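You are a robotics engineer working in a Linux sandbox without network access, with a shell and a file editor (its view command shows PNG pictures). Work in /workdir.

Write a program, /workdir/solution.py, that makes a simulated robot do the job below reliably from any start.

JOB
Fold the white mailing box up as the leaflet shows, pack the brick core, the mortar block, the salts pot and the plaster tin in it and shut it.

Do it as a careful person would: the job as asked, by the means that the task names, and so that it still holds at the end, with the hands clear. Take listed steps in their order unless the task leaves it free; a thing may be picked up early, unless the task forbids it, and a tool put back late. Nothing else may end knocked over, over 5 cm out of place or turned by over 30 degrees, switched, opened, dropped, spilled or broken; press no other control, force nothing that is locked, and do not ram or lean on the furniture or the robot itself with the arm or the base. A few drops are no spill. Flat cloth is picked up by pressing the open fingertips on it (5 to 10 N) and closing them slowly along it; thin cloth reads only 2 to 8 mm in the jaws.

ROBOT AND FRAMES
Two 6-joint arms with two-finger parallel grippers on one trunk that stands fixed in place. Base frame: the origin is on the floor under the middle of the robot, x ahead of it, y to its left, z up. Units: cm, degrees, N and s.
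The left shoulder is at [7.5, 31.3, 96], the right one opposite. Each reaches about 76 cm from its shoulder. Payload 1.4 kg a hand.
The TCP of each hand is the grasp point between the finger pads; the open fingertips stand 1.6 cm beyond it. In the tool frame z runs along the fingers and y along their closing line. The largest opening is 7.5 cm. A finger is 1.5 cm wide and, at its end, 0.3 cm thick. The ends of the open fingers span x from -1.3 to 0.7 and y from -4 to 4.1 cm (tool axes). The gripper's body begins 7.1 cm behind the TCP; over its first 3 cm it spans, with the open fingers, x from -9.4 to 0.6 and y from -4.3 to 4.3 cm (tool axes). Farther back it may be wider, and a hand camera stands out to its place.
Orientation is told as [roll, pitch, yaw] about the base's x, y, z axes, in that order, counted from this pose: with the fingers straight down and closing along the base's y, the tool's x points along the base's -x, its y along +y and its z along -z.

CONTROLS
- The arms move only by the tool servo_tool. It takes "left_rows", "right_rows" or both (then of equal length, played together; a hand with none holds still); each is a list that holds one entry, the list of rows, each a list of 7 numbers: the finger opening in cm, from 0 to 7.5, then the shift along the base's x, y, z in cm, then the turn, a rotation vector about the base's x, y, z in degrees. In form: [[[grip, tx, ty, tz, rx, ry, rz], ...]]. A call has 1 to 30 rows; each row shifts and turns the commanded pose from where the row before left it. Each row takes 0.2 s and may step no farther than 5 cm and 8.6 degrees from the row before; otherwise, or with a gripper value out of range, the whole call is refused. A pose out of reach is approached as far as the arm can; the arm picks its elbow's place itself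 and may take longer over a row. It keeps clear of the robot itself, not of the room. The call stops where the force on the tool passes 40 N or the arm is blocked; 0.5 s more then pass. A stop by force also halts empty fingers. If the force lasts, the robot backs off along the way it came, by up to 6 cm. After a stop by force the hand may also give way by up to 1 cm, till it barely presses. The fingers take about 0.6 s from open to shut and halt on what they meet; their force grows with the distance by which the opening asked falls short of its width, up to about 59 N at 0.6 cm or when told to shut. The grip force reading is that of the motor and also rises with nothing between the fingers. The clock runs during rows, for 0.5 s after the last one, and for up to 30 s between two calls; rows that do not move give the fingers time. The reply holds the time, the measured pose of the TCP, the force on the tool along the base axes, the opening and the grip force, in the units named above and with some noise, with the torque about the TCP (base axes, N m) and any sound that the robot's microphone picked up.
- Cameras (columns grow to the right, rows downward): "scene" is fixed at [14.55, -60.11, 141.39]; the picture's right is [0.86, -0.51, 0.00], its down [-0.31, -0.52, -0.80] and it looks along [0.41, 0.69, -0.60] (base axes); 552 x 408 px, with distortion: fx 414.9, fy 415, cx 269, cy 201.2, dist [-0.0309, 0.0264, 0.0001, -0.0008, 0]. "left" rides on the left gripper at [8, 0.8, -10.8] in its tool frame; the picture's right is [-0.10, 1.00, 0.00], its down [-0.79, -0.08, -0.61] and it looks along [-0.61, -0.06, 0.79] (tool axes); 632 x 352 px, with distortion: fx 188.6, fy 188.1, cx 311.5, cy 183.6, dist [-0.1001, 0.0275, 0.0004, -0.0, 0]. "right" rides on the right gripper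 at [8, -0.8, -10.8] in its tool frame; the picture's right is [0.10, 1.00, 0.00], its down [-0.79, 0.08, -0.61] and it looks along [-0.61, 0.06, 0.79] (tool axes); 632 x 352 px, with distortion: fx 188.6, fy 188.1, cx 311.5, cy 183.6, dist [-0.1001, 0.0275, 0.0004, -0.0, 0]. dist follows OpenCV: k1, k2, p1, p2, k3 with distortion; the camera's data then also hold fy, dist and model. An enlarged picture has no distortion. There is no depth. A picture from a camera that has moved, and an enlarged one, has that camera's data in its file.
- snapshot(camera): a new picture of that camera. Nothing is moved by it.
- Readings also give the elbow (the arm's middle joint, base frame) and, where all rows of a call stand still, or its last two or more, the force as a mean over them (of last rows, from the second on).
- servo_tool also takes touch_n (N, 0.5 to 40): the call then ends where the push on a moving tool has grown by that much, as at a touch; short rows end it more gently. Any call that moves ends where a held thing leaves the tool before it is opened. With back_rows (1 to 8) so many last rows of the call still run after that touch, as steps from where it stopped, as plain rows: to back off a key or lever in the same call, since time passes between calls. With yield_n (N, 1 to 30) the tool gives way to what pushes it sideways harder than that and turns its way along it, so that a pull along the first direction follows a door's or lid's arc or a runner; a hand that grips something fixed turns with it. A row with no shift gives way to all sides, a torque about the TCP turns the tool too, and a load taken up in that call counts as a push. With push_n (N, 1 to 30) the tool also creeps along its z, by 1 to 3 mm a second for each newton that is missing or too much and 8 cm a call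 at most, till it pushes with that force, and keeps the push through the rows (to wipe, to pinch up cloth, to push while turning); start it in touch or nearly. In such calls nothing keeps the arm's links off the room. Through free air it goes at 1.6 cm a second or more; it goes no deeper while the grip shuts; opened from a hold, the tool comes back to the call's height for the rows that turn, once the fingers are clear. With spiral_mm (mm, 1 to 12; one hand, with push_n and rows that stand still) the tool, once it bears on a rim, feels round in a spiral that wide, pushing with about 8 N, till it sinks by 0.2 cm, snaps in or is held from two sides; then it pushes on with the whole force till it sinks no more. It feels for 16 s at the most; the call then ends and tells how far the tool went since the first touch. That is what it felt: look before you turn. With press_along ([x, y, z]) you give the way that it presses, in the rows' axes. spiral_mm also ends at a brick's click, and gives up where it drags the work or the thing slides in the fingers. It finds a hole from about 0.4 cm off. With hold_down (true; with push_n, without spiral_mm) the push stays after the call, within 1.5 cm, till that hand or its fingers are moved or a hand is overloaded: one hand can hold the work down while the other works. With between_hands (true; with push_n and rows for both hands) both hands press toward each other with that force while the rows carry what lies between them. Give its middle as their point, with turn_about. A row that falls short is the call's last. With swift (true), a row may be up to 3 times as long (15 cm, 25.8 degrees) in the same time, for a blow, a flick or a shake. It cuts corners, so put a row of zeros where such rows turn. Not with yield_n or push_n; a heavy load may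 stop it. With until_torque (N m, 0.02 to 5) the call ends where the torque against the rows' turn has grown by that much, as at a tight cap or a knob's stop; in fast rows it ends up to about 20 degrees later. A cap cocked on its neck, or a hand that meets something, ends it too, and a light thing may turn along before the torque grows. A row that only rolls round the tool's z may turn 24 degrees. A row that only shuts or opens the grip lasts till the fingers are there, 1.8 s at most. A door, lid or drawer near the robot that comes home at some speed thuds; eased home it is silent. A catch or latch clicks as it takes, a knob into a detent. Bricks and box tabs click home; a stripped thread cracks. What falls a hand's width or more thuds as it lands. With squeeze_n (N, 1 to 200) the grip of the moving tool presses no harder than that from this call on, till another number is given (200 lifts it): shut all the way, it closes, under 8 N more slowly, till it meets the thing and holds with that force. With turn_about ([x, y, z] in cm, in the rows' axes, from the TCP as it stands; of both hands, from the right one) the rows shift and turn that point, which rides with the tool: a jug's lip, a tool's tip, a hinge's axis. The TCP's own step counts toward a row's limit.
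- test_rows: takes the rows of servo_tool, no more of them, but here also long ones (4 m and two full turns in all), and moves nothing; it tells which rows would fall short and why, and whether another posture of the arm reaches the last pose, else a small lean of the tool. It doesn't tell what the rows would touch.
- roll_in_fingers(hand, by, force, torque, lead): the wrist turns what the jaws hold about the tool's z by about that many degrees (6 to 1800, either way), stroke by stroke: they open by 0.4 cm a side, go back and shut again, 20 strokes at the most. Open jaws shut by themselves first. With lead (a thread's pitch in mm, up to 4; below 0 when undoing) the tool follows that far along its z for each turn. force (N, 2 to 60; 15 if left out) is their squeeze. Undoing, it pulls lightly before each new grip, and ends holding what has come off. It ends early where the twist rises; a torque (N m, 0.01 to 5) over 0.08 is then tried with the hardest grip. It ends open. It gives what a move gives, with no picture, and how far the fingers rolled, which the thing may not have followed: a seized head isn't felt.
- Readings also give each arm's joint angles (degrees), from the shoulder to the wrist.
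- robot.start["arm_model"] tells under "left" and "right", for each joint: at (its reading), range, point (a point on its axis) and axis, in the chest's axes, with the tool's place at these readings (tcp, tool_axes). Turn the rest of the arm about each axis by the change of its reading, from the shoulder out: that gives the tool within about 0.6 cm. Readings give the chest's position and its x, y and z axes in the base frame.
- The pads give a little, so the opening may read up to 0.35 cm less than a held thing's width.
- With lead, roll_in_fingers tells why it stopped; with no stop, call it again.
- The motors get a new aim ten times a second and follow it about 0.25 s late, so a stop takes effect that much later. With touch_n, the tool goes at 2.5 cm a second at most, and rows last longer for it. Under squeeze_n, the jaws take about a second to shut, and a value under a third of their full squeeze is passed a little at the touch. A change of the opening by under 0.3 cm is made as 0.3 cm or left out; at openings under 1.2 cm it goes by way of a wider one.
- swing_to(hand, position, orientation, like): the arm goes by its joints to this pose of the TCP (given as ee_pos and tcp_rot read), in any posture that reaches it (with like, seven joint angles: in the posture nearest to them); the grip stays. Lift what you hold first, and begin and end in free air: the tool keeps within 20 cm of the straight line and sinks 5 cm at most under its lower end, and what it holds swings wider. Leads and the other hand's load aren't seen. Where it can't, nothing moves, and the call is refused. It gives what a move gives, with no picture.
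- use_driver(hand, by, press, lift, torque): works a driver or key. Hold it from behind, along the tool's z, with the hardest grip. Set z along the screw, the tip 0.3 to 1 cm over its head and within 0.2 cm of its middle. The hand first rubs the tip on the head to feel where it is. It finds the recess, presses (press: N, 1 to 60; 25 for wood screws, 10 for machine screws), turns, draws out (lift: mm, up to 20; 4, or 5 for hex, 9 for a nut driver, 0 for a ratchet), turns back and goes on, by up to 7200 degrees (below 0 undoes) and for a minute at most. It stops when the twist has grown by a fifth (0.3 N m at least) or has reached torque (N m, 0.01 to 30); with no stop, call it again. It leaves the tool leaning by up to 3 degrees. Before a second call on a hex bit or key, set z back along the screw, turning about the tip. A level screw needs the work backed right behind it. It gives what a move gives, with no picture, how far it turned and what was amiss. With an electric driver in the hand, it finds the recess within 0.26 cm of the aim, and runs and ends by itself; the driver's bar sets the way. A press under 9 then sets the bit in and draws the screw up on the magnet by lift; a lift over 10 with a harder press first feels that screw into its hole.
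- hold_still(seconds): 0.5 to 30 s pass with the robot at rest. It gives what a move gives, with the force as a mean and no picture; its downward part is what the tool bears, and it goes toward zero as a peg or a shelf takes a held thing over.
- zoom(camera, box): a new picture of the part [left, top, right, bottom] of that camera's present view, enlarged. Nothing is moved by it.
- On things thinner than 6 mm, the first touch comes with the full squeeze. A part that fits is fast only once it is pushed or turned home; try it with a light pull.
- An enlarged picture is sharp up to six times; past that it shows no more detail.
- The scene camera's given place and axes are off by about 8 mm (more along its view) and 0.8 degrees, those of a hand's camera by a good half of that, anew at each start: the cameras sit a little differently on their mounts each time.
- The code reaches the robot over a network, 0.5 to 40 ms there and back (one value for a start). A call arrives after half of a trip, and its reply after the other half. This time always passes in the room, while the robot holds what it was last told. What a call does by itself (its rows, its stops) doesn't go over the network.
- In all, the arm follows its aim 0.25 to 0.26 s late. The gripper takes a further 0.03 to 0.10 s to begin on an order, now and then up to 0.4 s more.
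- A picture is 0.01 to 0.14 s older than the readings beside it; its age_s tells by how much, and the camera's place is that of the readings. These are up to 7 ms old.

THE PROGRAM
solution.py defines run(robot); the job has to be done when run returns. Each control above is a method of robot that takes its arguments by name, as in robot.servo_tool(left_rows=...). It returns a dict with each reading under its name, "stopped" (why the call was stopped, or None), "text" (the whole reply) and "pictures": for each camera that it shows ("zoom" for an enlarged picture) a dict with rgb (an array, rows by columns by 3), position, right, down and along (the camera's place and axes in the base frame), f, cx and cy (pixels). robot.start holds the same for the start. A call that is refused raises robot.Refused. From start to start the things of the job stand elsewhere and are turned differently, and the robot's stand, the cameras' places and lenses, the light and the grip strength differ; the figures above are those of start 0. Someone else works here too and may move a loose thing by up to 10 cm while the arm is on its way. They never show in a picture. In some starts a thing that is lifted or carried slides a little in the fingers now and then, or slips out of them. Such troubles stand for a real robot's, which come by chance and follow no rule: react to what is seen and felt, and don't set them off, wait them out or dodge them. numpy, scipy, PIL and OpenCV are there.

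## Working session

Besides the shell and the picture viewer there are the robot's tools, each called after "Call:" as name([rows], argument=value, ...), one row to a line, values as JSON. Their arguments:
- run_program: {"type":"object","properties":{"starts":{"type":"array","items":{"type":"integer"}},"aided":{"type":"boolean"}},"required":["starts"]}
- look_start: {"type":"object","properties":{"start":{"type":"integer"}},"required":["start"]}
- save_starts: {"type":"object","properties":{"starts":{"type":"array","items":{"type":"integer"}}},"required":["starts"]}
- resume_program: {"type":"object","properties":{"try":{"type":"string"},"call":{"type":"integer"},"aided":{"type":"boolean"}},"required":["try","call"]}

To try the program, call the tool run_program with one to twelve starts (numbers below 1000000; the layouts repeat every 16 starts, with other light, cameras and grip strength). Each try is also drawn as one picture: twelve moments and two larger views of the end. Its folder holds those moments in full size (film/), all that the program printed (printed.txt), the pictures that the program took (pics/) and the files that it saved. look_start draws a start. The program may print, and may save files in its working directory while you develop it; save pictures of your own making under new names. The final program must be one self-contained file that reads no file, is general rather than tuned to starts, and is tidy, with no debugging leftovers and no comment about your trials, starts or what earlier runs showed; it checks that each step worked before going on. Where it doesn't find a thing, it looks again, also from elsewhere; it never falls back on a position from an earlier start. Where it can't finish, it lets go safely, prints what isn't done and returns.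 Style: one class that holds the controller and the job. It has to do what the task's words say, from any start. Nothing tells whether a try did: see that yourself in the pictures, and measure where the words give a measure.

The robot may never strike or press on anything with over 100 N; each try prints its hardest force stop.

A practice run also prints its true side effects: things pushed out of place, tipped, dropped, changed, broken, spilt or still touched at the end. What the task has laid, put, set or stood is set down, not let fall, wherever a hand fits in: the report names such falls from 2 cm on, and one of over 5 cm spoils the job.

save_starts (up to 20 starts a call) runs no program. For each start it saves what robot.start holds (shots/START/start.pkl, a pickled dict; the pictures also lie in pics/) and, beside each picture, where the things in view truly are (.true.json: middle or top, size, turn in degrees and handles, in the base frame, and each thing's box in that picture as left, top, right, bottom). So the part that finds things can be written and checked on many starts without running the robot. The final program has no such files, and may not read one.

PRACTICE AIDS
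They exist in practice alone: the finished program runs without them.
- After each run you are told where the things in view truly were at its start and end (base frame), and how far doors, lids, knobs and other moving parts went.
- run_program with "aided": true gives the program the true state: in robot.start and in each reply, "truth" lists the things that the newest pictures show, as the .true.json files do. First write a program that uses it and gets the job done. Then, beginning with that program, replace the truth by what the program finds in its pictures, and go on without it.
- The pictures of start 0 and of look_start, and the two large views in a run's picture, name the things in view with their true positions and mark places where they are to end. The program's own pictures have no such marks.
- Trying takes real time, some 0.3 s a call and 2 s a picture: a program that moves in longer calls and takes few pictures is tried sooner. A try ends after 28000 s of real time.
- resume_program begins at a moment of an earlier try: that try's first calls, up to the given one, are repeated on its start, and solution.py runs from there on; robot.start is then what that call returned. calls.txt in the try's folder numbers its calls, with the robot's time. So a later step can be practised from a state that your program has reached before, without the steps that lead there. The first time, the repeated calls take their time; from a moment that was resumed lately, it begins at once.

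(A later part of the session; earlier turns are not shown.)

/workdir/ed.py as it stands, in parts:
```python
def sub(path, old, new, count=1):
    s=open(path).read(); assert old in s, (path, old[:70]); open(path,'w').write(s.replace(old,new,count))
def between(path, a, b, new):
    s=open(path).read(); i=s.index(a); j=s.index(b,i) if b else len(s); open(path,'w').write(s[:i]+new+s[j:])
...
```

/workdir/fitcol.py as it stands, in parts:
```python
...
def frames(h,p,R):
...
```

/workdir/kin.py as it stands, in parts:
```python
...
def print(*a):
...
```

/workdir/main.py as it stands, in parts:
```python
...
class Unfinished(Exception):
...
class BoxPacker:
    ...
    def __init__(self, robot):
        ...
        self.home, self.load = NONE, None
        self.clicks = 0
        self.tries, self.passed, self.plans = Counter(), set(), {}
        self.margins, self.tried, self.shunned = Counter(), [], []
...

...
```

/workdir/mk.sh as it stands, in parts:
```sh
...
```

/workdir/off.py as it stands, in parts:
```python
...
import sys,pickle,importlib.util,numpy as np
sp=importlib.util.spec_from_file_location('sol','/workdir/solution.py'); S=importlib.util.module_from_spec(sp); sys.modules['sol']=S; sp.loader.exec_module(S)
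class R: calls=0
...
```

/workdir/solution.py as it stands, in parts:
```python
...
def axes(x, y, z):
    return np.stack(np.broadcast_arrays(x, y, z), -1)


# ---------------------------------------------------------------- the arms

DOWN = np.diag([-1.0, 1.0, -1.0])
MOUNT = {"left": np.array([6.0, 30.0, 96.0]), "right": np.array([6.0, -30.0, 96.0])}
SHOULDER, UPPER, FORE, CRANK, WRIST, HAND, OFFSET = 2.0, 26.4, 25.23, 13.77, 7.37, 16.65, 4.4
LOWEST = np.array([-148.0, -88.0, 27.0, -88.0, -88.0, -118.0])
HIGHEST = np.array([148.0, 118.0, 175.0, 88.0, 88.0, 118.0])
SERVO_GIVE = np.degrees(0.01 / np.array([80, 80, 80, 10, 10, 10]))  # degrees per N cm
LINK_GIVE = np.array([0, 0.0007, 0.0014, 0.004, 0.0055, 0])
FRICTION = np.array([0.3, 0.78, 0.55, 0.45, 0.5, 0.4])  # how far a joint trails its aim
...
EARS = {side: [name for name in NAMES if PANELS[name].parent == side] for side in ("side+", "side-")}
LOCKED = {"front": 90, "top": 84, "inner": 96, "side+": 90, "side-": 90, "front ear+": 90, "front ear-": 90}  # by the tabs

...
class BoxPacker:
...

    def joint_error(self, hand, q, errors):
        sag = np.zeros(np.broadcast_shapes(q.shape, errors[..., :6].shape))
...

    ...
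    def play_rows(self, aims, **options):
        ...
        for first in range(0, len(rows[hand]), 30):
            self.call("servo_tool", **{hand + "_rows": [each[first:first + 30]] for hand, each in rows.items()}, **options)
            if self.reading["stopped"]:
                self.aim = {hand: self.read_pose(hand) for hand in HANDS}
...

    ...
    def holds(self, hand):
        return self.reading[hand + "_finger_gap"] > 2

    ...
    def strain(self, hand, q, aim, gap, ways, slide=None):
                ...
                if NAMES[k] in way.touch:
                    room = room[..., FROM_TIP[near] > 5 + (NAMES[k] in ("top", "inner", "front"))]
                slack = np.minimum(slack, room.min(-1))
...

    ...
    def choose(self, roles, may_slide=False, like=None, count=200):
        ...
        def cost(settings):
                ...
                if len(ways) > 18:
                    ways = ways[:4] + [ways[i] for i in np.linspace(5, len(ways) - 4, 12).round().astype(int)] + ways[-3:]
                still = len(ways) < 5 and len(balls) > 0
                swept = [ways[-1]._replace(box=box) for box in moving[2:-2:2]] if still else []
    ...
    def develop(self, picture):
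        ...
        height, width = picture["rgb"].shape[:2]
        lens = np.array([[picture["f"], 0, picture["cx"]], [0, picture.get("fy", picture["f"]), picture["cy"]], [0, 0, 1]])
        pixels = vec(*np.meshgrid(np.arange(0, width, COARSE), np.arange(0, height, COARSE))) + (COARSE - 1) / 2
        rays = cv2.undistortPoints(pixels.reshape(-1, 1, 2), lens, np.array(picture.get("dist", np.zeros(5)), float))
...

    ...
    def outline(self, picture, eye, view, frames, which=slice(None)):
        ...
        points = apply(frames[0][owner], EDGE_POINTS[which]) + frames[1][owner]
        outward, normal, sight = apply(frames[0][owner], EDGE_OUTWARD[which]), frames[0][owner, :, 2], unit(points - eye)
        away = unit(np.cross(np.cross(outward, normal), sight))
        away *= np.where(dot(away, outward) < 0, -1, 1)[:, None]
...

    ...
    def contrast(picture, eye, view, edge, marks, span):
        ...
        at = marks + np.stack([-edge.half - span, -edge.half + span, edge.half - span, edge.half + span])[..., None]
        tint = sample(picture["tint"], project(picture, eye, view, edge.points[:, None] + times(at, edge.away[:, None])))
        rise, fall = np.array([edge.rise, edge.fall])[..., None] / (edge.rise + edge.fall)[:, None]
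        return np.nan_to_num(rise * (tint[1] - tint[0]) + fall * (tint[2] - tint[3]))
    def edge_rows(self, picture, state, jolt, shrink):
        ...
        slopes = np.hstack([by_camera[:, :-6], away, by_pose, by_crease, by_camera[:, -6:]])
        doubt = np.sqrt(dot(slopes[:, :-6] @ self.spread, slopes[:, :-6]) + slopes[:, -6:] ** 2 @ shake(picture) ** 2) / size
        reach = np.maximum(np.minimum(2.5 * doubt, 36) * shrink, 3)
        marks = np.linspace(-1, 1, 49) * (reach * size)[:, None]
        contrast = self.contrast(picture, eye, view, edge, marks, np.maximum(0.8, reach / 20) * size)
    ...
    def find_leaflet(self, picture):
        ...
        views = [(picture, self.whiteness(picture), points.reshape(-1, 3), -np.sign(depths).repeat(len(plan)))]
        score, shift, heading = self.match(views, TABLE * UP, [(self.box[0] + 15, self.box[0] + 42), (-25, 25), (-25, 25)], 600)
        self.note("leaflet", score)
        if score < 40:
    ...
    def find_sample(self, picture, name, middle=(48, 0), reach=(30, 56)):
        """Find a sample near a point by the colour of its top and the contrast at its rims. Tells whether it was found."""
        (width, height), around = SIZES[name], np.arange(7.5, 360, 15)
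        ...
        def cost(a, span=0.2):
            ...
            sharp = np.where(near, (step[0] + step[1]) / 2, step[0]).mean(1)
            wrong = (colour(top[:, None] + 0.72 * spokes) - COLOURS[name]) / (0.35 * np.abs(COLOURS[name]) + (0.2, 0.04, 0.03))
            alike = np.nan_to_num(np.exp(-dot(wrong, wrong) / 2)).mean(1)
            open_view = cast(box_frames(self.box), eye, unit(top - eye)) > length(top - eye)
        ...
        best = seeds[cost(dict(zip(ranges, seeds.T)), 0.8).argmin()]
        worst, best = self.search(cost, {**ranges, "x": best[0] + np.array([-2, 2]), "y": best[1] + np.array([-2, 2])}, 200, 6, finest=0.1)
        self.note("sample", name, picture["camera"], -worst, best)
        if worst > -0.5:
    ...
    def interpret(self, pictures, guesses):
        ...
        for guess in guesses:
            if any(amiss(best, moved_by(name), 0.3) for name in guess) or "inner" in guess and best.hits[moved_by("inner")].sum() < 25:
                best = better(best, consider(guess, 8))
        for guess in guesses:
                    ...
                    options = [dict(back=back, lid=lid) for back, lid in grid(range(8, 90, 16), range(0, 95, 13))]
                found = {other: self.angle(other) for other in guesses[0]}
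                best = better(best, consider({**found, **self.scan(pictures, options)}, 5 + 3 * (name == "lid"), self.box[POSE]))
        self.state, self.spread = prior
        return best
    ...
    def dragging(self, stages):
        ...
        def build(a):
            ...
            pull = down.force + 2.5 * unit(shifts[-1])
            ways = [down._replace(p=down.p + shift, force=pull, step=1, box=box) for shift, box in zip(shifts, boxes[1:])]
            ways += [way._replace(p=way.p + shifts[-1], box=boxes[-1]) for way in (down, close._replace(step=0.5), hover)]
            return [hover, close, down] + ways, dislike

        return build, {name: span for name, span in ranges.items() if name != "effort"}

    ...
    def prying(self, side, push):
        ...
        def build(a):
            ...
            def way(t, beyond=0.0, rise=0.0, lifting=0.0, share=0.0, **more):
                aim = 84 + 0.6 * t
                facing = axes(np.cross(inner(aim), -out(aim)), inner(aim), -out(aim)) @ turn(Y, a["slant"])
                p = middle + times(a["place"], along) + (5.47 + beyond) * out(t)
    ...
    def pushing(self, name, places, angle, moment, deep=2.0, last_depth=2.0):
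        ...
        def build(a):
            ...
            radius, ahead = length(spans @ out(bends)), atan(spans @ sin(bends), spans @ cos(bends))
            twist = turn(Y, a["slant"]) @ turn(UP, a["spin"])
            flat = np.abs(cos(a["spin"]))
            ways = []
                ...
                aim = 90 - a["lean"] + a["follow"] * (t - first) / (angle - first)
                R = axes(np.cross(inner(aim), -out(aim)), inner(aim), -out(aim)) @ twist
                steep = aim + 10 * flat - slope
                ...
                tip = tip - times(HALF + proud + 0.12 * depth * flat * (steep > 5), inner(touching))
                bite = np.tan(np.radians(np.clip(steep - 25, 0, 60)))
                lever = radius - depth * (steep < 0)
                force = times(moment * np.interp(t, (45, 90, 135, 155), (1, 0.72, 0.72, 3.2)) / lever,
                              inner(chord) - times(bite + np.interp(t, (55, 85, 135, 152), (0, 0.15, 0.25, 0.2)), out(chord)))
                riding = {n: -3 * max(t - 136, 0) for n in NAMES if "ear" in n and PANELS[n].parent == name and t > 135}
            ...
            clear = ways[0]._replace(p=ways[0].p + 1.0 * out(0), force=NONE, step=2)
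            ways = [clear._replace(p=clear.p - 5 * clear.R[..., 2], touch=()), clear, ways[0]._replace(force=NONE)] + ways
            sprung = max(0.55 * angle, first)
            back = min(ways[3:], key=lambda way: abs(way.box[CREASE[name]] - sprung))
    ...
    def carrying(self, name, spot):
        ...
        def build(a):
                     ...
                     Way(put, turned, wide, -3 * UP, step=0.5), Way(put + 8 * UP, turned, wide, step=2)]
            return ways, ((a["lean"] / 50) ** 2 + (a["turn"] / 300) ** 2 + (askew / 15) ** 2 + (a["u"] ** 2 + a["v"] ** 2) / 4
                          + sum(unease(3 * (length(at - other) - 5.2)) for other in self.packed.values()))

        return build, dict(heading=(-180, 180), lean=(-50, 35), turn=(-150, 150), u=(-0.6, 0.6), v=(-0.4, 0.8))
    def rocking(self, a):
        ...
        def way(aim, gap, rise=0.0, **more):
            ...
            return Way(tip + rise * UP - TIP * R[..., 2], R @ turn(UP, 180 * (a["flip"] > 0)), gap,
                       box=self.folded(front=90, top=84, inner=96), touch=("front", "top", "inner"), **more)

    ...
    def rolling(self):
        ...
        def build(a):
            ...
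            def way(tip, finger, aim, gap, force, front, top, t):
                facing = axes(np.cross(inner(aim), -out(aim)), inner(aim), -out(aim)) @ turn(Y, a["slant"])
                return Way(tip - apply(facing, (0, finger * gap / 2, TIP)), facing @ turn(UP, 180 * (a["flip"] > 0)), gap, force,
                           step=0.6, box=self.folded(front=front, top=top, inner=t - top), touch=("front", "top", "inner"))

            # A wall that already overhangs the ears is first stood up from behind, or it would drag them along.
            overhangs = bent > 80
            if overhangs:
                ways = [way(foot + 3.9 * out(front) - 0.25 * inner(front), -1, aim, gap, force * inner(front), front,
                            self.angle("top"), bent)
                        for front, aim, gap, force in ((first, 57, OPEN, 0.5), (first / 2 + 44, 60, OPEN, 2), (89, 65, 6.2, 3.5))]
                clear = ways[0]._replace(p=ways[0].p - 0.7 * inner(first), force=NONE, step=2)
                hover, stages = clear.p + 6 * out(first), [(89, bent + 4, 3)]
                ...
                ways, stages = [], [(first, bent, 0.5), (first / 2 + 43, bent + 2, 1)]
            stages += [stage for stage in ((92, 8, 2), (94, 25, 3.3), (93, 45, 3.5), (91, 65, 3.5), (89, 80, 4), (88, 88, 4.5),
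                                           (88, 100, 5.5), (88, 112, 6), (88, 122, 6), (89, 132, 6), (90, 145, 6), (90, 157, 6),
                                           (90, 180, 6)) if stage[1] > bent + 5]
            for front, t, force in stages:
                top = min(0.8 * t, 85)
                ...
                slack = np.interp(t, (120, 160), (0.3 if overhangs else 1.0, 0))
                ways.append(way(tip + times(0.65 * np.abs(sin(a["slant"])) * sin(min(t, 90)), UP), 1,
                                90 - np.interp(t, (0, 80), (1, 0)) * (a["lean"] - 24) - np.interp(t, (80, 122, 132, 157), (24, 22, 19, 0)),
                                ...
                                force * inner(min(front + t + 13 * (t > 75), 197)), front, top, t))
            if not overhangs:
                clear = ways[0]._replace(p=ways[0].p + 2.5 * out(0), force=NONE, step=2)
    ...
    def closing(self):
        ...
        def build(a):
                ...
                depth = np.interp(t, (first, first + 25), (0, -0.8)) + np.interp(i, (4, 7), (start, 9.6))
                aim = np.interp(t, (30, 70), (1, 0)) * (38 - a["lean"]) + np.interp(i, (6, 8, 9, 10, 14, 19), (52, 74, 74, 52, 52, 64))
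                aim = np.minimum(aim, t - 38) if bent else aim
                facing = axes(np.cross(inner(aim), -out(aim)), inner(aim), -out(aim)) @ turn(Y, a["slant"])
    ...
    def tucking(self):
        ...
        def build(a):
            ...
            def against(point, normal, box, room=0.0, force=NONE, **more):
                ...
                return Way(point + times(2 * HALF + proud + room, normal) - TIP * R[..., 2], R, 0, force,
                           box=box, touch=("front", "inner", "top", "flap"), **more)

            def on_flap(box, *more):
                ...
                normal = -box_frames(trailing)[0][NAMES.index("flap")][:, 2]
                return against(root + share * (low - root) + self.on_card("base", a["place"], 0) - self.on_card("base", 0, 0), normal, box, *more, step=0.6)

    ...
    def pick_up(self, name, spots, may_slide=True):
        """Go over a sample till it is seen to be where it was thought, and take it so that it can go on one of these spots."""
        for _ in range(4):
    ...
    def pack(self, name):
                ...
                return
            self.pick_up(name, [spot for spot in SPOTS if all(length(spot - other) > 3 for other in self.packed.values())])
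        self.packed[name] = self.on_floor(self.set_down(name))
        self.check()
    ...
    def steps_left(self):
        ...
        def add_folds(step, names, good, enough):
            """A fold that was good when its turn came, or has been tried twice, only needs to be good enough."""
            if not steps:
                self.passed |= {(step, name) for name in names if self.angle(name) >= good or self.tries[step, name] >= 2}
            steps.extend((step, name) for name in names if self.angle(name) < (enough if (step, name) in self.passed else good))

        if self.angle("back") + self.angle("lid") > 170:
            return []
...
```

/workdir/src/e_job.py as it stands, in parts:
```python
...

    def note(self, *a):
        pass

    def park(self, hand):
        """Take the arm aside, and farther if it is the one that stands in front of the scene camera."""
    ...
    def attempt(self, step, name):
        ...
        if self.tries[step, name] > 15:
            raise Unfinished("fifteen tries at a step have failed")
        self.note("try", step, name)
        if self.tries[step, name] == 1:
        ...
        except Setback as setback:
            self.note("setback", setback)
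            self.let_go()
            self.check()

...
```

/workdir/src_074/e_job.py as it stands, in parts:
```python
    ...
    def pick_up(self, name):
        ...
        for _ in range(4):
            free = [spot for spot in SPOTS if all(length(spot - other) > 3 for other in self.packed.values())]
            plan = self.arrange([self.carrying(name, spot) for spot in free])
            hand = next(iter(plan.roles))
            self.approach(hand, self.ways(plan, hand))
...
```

```bash
cd /workdir; ./mk.sh "{'tries':9}"; cp solution.py /tmp/sol_old.py; cp -r src src_075pre; cat > _e1.py <<'E'
from ed import *
import re
sub(H,'''    return np.stack(np.broadcast_arrays(x, y, z), -1)
''','''    return np.stack(np.broadcast_arrays(x, y, z), -1)


def pointing(behind, closing, slant):
    """Tool axes for a hand that lies in the direction behind of its fingertips, and is then slanted sideways."""
    return axes(np.cross(behind, closing), closing, -behind) @ turn(Y, slant)


def flipped(R, flip):
    """The same fingers' pose with the hand turned half round where flip is positive."""
    return R @ turn(UP, 180 * (flip > 0))
''')
sub(H,'''LOCKED = {"front": 90, "top": 84, "inner": 96, "side+": 90, "side-": 90, "front ear+": 90, "front ear-": 90}  # by the tabs''',
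'''# The creases that the tabs hold once they are home.
LOCKED = {"front": 90, "top": 84, "inner": 96, "side+": 90, "side-": 90, "front ear+": 90, "front ear-": 90}
DOUBLE_WALL = ("front", "top", "inner")''')
# controller
sub(C,'''            self.call("servo_tool", **{hand + "_rows": [each[first:first + 30]] for hand, each in rows.items()}, **options)
''','''            batch = {hand + "_rows": [each[first:first + 30]] for hand, each in rows.items()}
            self.call("servo_tool", **batch, **options)
''')
sub(C,'''    def joint_error(self''','''    def gap(self, hand):
        return self.reading[hand + "_finger_gap"]

    def wrist_force(self, hand):
        return length(np.array(self.reading[hand + "_wrist_force"]))

    def joint_error(self''')
for P in (C,S,J):
    s=open(P).read()
    s=re.sub(r'(?<!return )self\.reading\[(\w+) \+ "_finger_gap"\]',r'self.gap(\1)',s)
    s=re.sub(r'(?<!return )length\(np\.array\(self\.reading\[(\w+) \+ "_wrist_force"\]\)\)',r'self.wrist_force(\1)',s)
    open(P,'w').write(s)
sub(C,'return self.reading[hand + "_finger_gap"] > 2','return self.gap(hand) > 2')
sub(C,'''        if not self.held[hand] and self.gap(hand) > self.now[hand].gap + 0.18 and self.reading[hand + "_grip_force"] > 15:
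''','''        caught = self.gap(hand) > self.now[hand].gap + 0.18 and self.reading[hand + "_grip_force"] > 15
        if caught and not self.held[hand]:
''')
sub(C,'''                    ways = ways[:4] + [ways[i] for i in np.linspace(5, len(ways) - 4, 12).round().astype(int)] + ways[-3:]
''','''                    some = np.linspace(5, len(ways) - 4, 12).round().astype(int)
                    ways = ways[:4] + [ways[i] for i in some] + ways[-3:]
''')
sub(C,'(NAMES[k] in ("top", "inner", "front"))','(NAMES[k] in DOUBLE_WALL)')
# seeing
sub(S,'''        lens = np.array([[picture["f"], 0, picture["cx"]], [0, picture.get("fy", picture["f"]), picture["cy"]], [0, 0, 1]])
''','''        lens = np.diag([picture["f"], picture.get("fy", picture["f"]), 1.0])
        lens[:2, 2] = picture["cx"], picture["cy"]
''')
sub(S,'''        outward, normal, sight = apply(frames[0][owner], EDGE_OUTWARD[which]), frames[0][owner, :, 2], unit(points - eye)
''','''        outward, normal = apply(frames[0][owner], EDGE_OUTWARD[which]), frames[0][owner, :, 2]
        sight = unit(points - eye)
''')
sub(S,'''        tint = sample(picture["tint"], project(picture, eye, view, edge.points[:, None] + times(at, edge.away[:, None])))
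''','''        probes = edge.points[:, None] + times(at, edge.away[:, None])
        tint = sample(picture["tint"], project(picture, eye, view, probes))
''')
sub(S,'''        doubt = np.sqrt(dot(slopes[:, :-6] @ self.spread, slopes[:, :-6]) + slopes[:, -6:] ** 2 @ shake(picture) ** 2) / size
        reach = np.maximum(np.minimum(2.5 * doubt, 36) * shrink, 3)
''','''        doubt = np.sqrt(dot(slopes[:, :-6] @ self.spread, slopes[:, :-6]) + slopes[:, -6:] ** 2 @ shake(picture) ** 2)
        reach = np.maximum(np.minimum(2.5 * doubt / size, 36) * shrink, 3)
''')
sub(S,'''        score, shift, heading = self.match(views, TABLE * UP, [(self.box[0] + 15, self.box[0] + 42), (-25, 25), (-25, 25)], 600)
''','''        ranges = [(self.box[0] + 15, self.box[0] + 42), (-25, 25), (-25, 25)]
        score, shift, heading = self.match(views, TABLE * UP, ranges, 600)
''')
sub(S,'Find a sample near a point by the colour of its top and the contrast at its rims. Tells whether it was found.',"Find a sample near a point by its top's colour and the contrast at its rims. Tells whether it was found.")
sub(S,'''            wrong = (colour(top[:, None] + 0.72 * spokes) - COLOURS[name]) / (0.35 * np.abs(COLOURS[name]) + (0.2, 0.04, 0.03))
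''','''            leeway = 0.35 * np.abs(COLOURS[name]) + (0.2, 0.04, 0.03)
            wrong = (colour(top[:, None] + 0.72 * spokes) - COLOURS[name]) / leeway
''')
sub(S,'''        worst, best = self.search(cost, {**ranges, "x": best[0] + np.array([-2, 2]), "y": best[1] + np.array([-2, 2])}, 200, 6, finest=0.1)
''','''        ranges.update(x=(best[0] - 2, best[0] + 2), y=(best[1] - 2, best[1] + 2))
        worst, best = self.search(cost, ranges, 200, 6, finest=0.1)
''')
sub(S,'''            if any(amiss(best, moved_by(name), 0.3) for name in guess) or "inner" in guess and best.hits[moved_by("inner")].sum() < 25:
''','''            unseen = "inner" in guess and best.hits[moved_by("inner")].sum() < 25
            if unseen or any(amiss(best, moved_by(name), 0.3) for name in guess):
''')
sub(S,'''                found = {other: self.angle(other) for other in guesses[0]}
                best = better(best, consider({**found, **self.scan(pictures, options)}, 5 + 3 * (name == "lid"), self.box[POSE]))
''','''                found = {other: self.angle(other) for other in guesses[0]} | self.scan(pictures, options)
                best = better(best, consider(found, 8 if name == "lid" else 5, self.box[POSE]))
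''')
# ways
s=open(W).read()
s=s.replace('axes(np.cross(inner(aim), -out(aim)), inner(aim), -out(aim)) @ turn(Y, a["slant"])','pointing(out(aim), inner(aim), a["slant"])')
s=re.sub(r'(\w+) @ turn\(UP, 180 \* \(a\["flip"\] > 0\)\)',r'flipped(\1, a["flip"])',s)
s=s.replace('touch=("front", "top", "inner")','touch=DOUBLE_WALL').replace('touch=("front", "inner", "top", "flap")','touch=DOUBLE_WALL + ("flap",)')
open(W,'w').write(s)
sub(W,'''            twist = turn(Y, a["slant"]) @ turn(UP, a["spin"])
''','')
sub(W,'R = axes(np.cross(inner(aim), -out(aim)), inner(aim), -out(aim)) @ twist','R = pointing(out(aim), inner(aim), a["slant"]) @ turn(UP, a["spin"])')
sub(W,'''            ways = [down._replace(p=down.p + shift, force=pull, step=1, box=box) for shift, box in zip(shifts, boxes[1:])]
            ways += [way._replace(p=way.p + shifts[-1], box=boxes[-1]) for way in (down, close._replace(step=0.5), hover)]
''','''            ways = [down._replace(p=down.p + shift, force=pull, step=1, box=box)
                    for shift, box in zip(shifts, boxes[1:])]
            ways += [way._replace(p=way.p + shifts[-1], box=boxes[-1])
                     for way in (down, close._replace(step=0.5), hover)]
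''')
sub(W,'''                bite = np.tan(np.radians(np.clip(steep - 25, 0, 60)))
''','''                bite = np.tan(np.radians(np.clip(steep - 25, 0, 60)))
                bite = bite + np.interp(t, (55, 85, 135, 152), (0, 0.15, 0.25, 0.2))
''')
sub(W,'times(bite + np.interp(t, (55, 85, 135, 152), (0, 0.15, 0.25, 0.2)), out(chord))','times(bite, out(chord))')
sub(W,'''            ways = [clear._replace(p=clear.p - 5 * clear.R[..., 2], touch=()), clear, ways[0]._replace(force=NONE)] + ways
''','''            hover = clear._replace(p=clear.p - 5 * clear.R[..., 2], touch=())
            ways = [hover, clear, ways[0]._replace(force=NONE)] + ways
''')
sub(W,'''            return ways, ((a["lean"] / 50) ** 2 + (a["turn"] / 300) ** 2 + (askew / 15) ** 2 + (a["u"] ** 2 + a["v"] ** 2) / 4
                          + sum(unease(3 * (length(at - other) - 5.2)) for other in self.packed.values()))
''','''            crowded = sum(unease(3 * (length(at - other) - 5.2)) for other in self.packed.values())
            return ways, (crowded + (a["lean"] / 50) ** 2 + (a["turn"] / 300) ** 2 + (askew / 15) ** 2
                          + (a["u"] ** 2 + a["v"] ** 2) / 4)
''')
between(W,'                return Way(tip - apply(facing, (0, finger * gap / 2, TIP))','            # A wall that already','''                return Way(tip - apply(facing, (0, finger * gap / 2, TIP)), flipped(facing, a["flip"]), gap, force,
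                           step=0.6, box=self.folded(front=front, top=top, inner=t - top), touch=DOUBLE_WALL)

''')
between(W,'                ways = [way(foot + 3.9 * out(front)','                clear = ways[0]._replace(p=ways[0].p - 0.7','''                stages = (first, 57, OPEN, 0.5), (first / 2 + 44, 60, OPEN, 2), (89, 65, 6.2, 3.5)
                ways = [way(foot + 3.9 * out(front) - 0.25 * inner(front), -1, aim, gap, force * inner(front), front,
                            self.angle("top"), bent) for front, aim, gap, force in stages]
''')
between(W,'            stages += [stage for stage in ((92, 8, 2)','            for front, t, force in stages','''            stages += [stage for stage in ROLL_STAGES if stage[1] > bent + 5]
''')
sub(H,'''DOUBLE_WALL = ("front", "top", "inner")''','''DOUBLE_WALL = ("front", "top", "inner")
# As the inner wall is rolled over: the front wall's angle, the inner wall's against that, and the force on it.
ROLL_STAGES = [(92, 8, 2), (94, 25, 3.3), (93, 45, 3.5), (91, 65, 3.5), (89, 80, 4), (88, 88, 4.5), (88, 100, 5.5),
               (88, 112, 6), (88, 122, 6), (89, 132, 6), (90, 145, 6), (90, 157, 6), (90, 180, 6)]''')
between(W,'                ways.append(way(tip + times(0.65 * np.abs(sin(a["slant"])) * sin(min(t, 90)), UP), 1,','            if not overhangs:','''                tip = tip + times(0.65 * np.abs(sin(a["slant"])) * sin(min(t, 90)), UP)
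                lean = np.interp(t, (0, 80), (1, 0)) * (a["lean"] - 24)
                lean = lean + np.interp(t, (80, 122, 132, 157), (24, 22, 19, 0))
                gap = 0.9 + reach * sin(t) + slack if overhangs or t > 115 else OPEN
                ways.append(way(tip, 1, 90 - lean, gap, force * inner(min(front + t + 13 * (t > 75), 197)),
                                front, top, t))
''')
sub(W,'''                aim = np.interp(t, (30, 70), (1, 0)) * (38 - a["lean"]) + np.interp(i, (6, 8, 9, 10, 14, 19), (52, 74, 74, 52, 52, 64))
''','''                aim = np.interp(i, (6, 8, 9, 10, 14, 19), (52, 74, 74, 52, 52, 64))
                aim = aim + np.interp(t, (30, 70), (1, 0)) * (38 - a["lean"])
''')
sub(W,'''            R = pointing(out(aim), inner(aim), a["slant"])
            R = flipped(R, a["flip"])
''','''            R = flipped(pointing(out(aim), inner(aim), a["slant"]), a["flip"])
            aside = self.on_card("base", a["place"], 0) - self.on_card("base", 0, 0)
''')
sub(W,'root + share * (low - root) + self.on_card("base", a["place"], 0) - self.on_card("base", 0, 0), normal','root + share * (low - root) + aside, normal')
# job
sub(J,'Go over a sample till it is seen to be where it was thought, and take it so that it can go on one of these spots.','Go over a sample till it is seen where it was thought to be, and take it to put on one of these spots.')
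sub(J,'''            self.pick_up(name, [spot for spot in SPOTS if all(length(spot - other) > 3 for other in self.packed.values())])
''','''            free = [spot for spot in SPOTS if all(length(spot - other) > 3 for other in self.packed.values())]
            self.pick_up(name, free)
''')
between(J,'            if not steps:\n                self.passed','        if self.angle("back") + self.angle("lid") > 170','''            its_turn = not steps
            for name in names:
                if its_turn and (self.angle(name) >= good or self.tries[step, name] >= 2):
                    self.passed.add((step, name))
                if self.angle(name) < (enough if (step, name) in self.passed else good):
                    steps.append((step, name))

''')
E
python3 _e1.py; ./mk.sh "{'tries':9}"; for f in src/[a-e]_*.py; do awk -v f=$f 'length>120{print substr(f,5,1)":"NR": "$0}' $f; done
cat > _b.py <<'E'
from off import *
import re
sp=importlib.util.spec_from_file_location('old','/tmp/sol_old.py'); O=importlib.util.module_from_spec(sp); sys.modules['old']=O; sp.loader.exec_module(O)
log=open('runs/074_start118/log.txt').read()
fam={'raise_side':lambda j,n:[j.prying(n,9.3),j.pushing(n,(-5,5),153,18,2.,1.3),j.dragging(lambda:[j.box,j.box+np.eye(len(j.box))[0]])],'fold_ear':lambda j,n:[j.swinging(n,149)],
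 'raise_front':lambda j,n:[j.bowing('side+'),j.pushing(n,(-2,2),100,26,4.5,4.5)],'roll_front':lambda j,n:[j.rolling(),j.seating(),(j.box.__setitem__(S.CREASE['top'],95),j.rolling())[1]],
 'fold_wing':lambda j,n:[j.winging(n,4)],'pack':lambda j,n:[j.carrying(n,S.SPOTS[1])],'shut':lambda j,n:[j.closing(),j.tucking()]}
for m in re.finditer(r'== (\d+) (\w+) (.*?) (AGAIN\d )?call',log):
    if m[2] not in fam: continue
    j=load(f'074_start118/state{m[1]}'); o=O.Dev.__new__(O.Dev); o.__dict__.update(load(f'074_start118/state{m[1]}').__dict__)
    assert j.steps_left()==o.steps_left()
    for (b1,r1),(b2,r2) in zip(fam[m[2]](j,m[3]),fam[m[2]](o,m[3])):
        rng=np.random.default_rng(1); a={k:rng.uniform(*v,5) for k,v in r1.items()}
        (w1,d1),(w2,d2)=b1(a),b2(a)
        err=max(np.abs(np.asarray(x[i],float)-np.asarray(y[i],float)).max() for x,y in zip(w1,w2) for i in range(5))
        print(m[2],m[3],len(w1)-len(w2),'%.1e'%err,'%.1e'%np.abs(d1-d2).max(),all(set(x.touch)==set(y.touch) for x,y in zip(w1,w2)))
E
python3 _b.py | sort | uniq | head -40
```

```text
fold_ear back ear+ 0 0.0e+00 0.0e+00 True
fold_ear back ear- 0 0.0e+00 0.0e+00 True
fold_ear front ear+ 0 0.0e+00 0.0e+00 True
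fold_ear front ear- 0 0.0e+00 0.0e+00 True
fold_wing wing+ 0 0.0e+00 0.0e+00 True
fold_wing wing- 0 0.0e+00 0.0e+00 True
pack brick core 0 0.0e+00 0.0e+00 True
pack mortar block 0 0.0e+00 8.9e-16 True
pack plaster tin 0 0.0e+00 1.4e-14 True
pack salts pot 0 0.0e+00 4.4e-16 True
raise_front front 0 0.0e+00 0.0e+00 True
raise_front front 0 7.1e-15 0.0e+00 True
raise_side side+ 0 0.0e+00 0.0e+00 True
raise_side side+ 0 8.9e-16 0.0e+00 True
raise_side side- 0 0.0e+00 0.0e+00 True
raise_side side- 0 7.1e-15 2.2e-16 True
roll_front inner 0 0.0e+00 0.0e+00 True
shut lid 0 0.0e+00 0.0e+00 True
shut lid 0 1.4e-14 0.0e+00 True
```

```bash
cd /workdir; cat > _e1.py <<'E'
from ed import *
sub(J,'''            raise Unfinished("fifteen tries at a step have failed")
''','''            raise Unfinished("fifteen tries at a step have failed (the last: %s)" % self.trouble)
        self.trouble = "the card didn't stay as it was put"
''')
sub(J,'''            self.note("setback", setback)
''','''            self.note("setback", setback)
            self.trouble = str(setback)
''')
sub(S,'''            self.note("setback", setback)
''','''            self.note("setback", setback)
            self.trouble = str(setback)
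''')
sub(C,'        self.clicks = 0\n','        self.clicks, self.trouble = 0, None\n')
E
python3 _e1.py; cat > mk.sh <<'E'
#!/bin/bash
# usage: mk.sh 'python dict for CONFIG'  (harness)   |   mk.sh final
cd /workdir; cat src/a_head.py src/b_ctrl.py src/c_see.py src/d_ways.py src/e_job.py > main.py
python3 - <<'P'
import re
s=open('main.py').read().replace('    def note(self, *a):\n        pass\n\n','')
open('final.py','w').write(re.sub(r'^ *self\.note\(.*\n','',s,flags=re.M))
P
cat main.py src/z_dev.py > dev.py; [ "$1" = final ] && C="{}" || C="${1:-{\}}"; echo "CONFIG = $C" >> dev.py
if [ "$1" = final ]; then cp final.py solution.py; else cp dev.py solution.py; fi
python3 -m py_compile solution.py final.py
E
sed -i "s#/workdir/solution.py#/workdir/dev.py#" off.py; ./mk.sh "{'tries':9}"; grep -c note final.py; tail -2 solution.py; rm -rf src_075; cp -r src src_075; python3 _a.py 073_start103; df -h /workdir | tail -1
```

```text
0
    job.mark('end'); LOG('LEFT', len(job.steps_left()), job.robot.text(True))
CONFIG = {'tries':9}
073_start103 7 [38.  2. -4.] r0.1 [38.  2. -4.] l0.3 [38.  2. -4.] l2.7 [38.  2. -4.] r3.6 [38.  2. -4.] 17s
/dev/vda        252G   16G   66G  20% /
```

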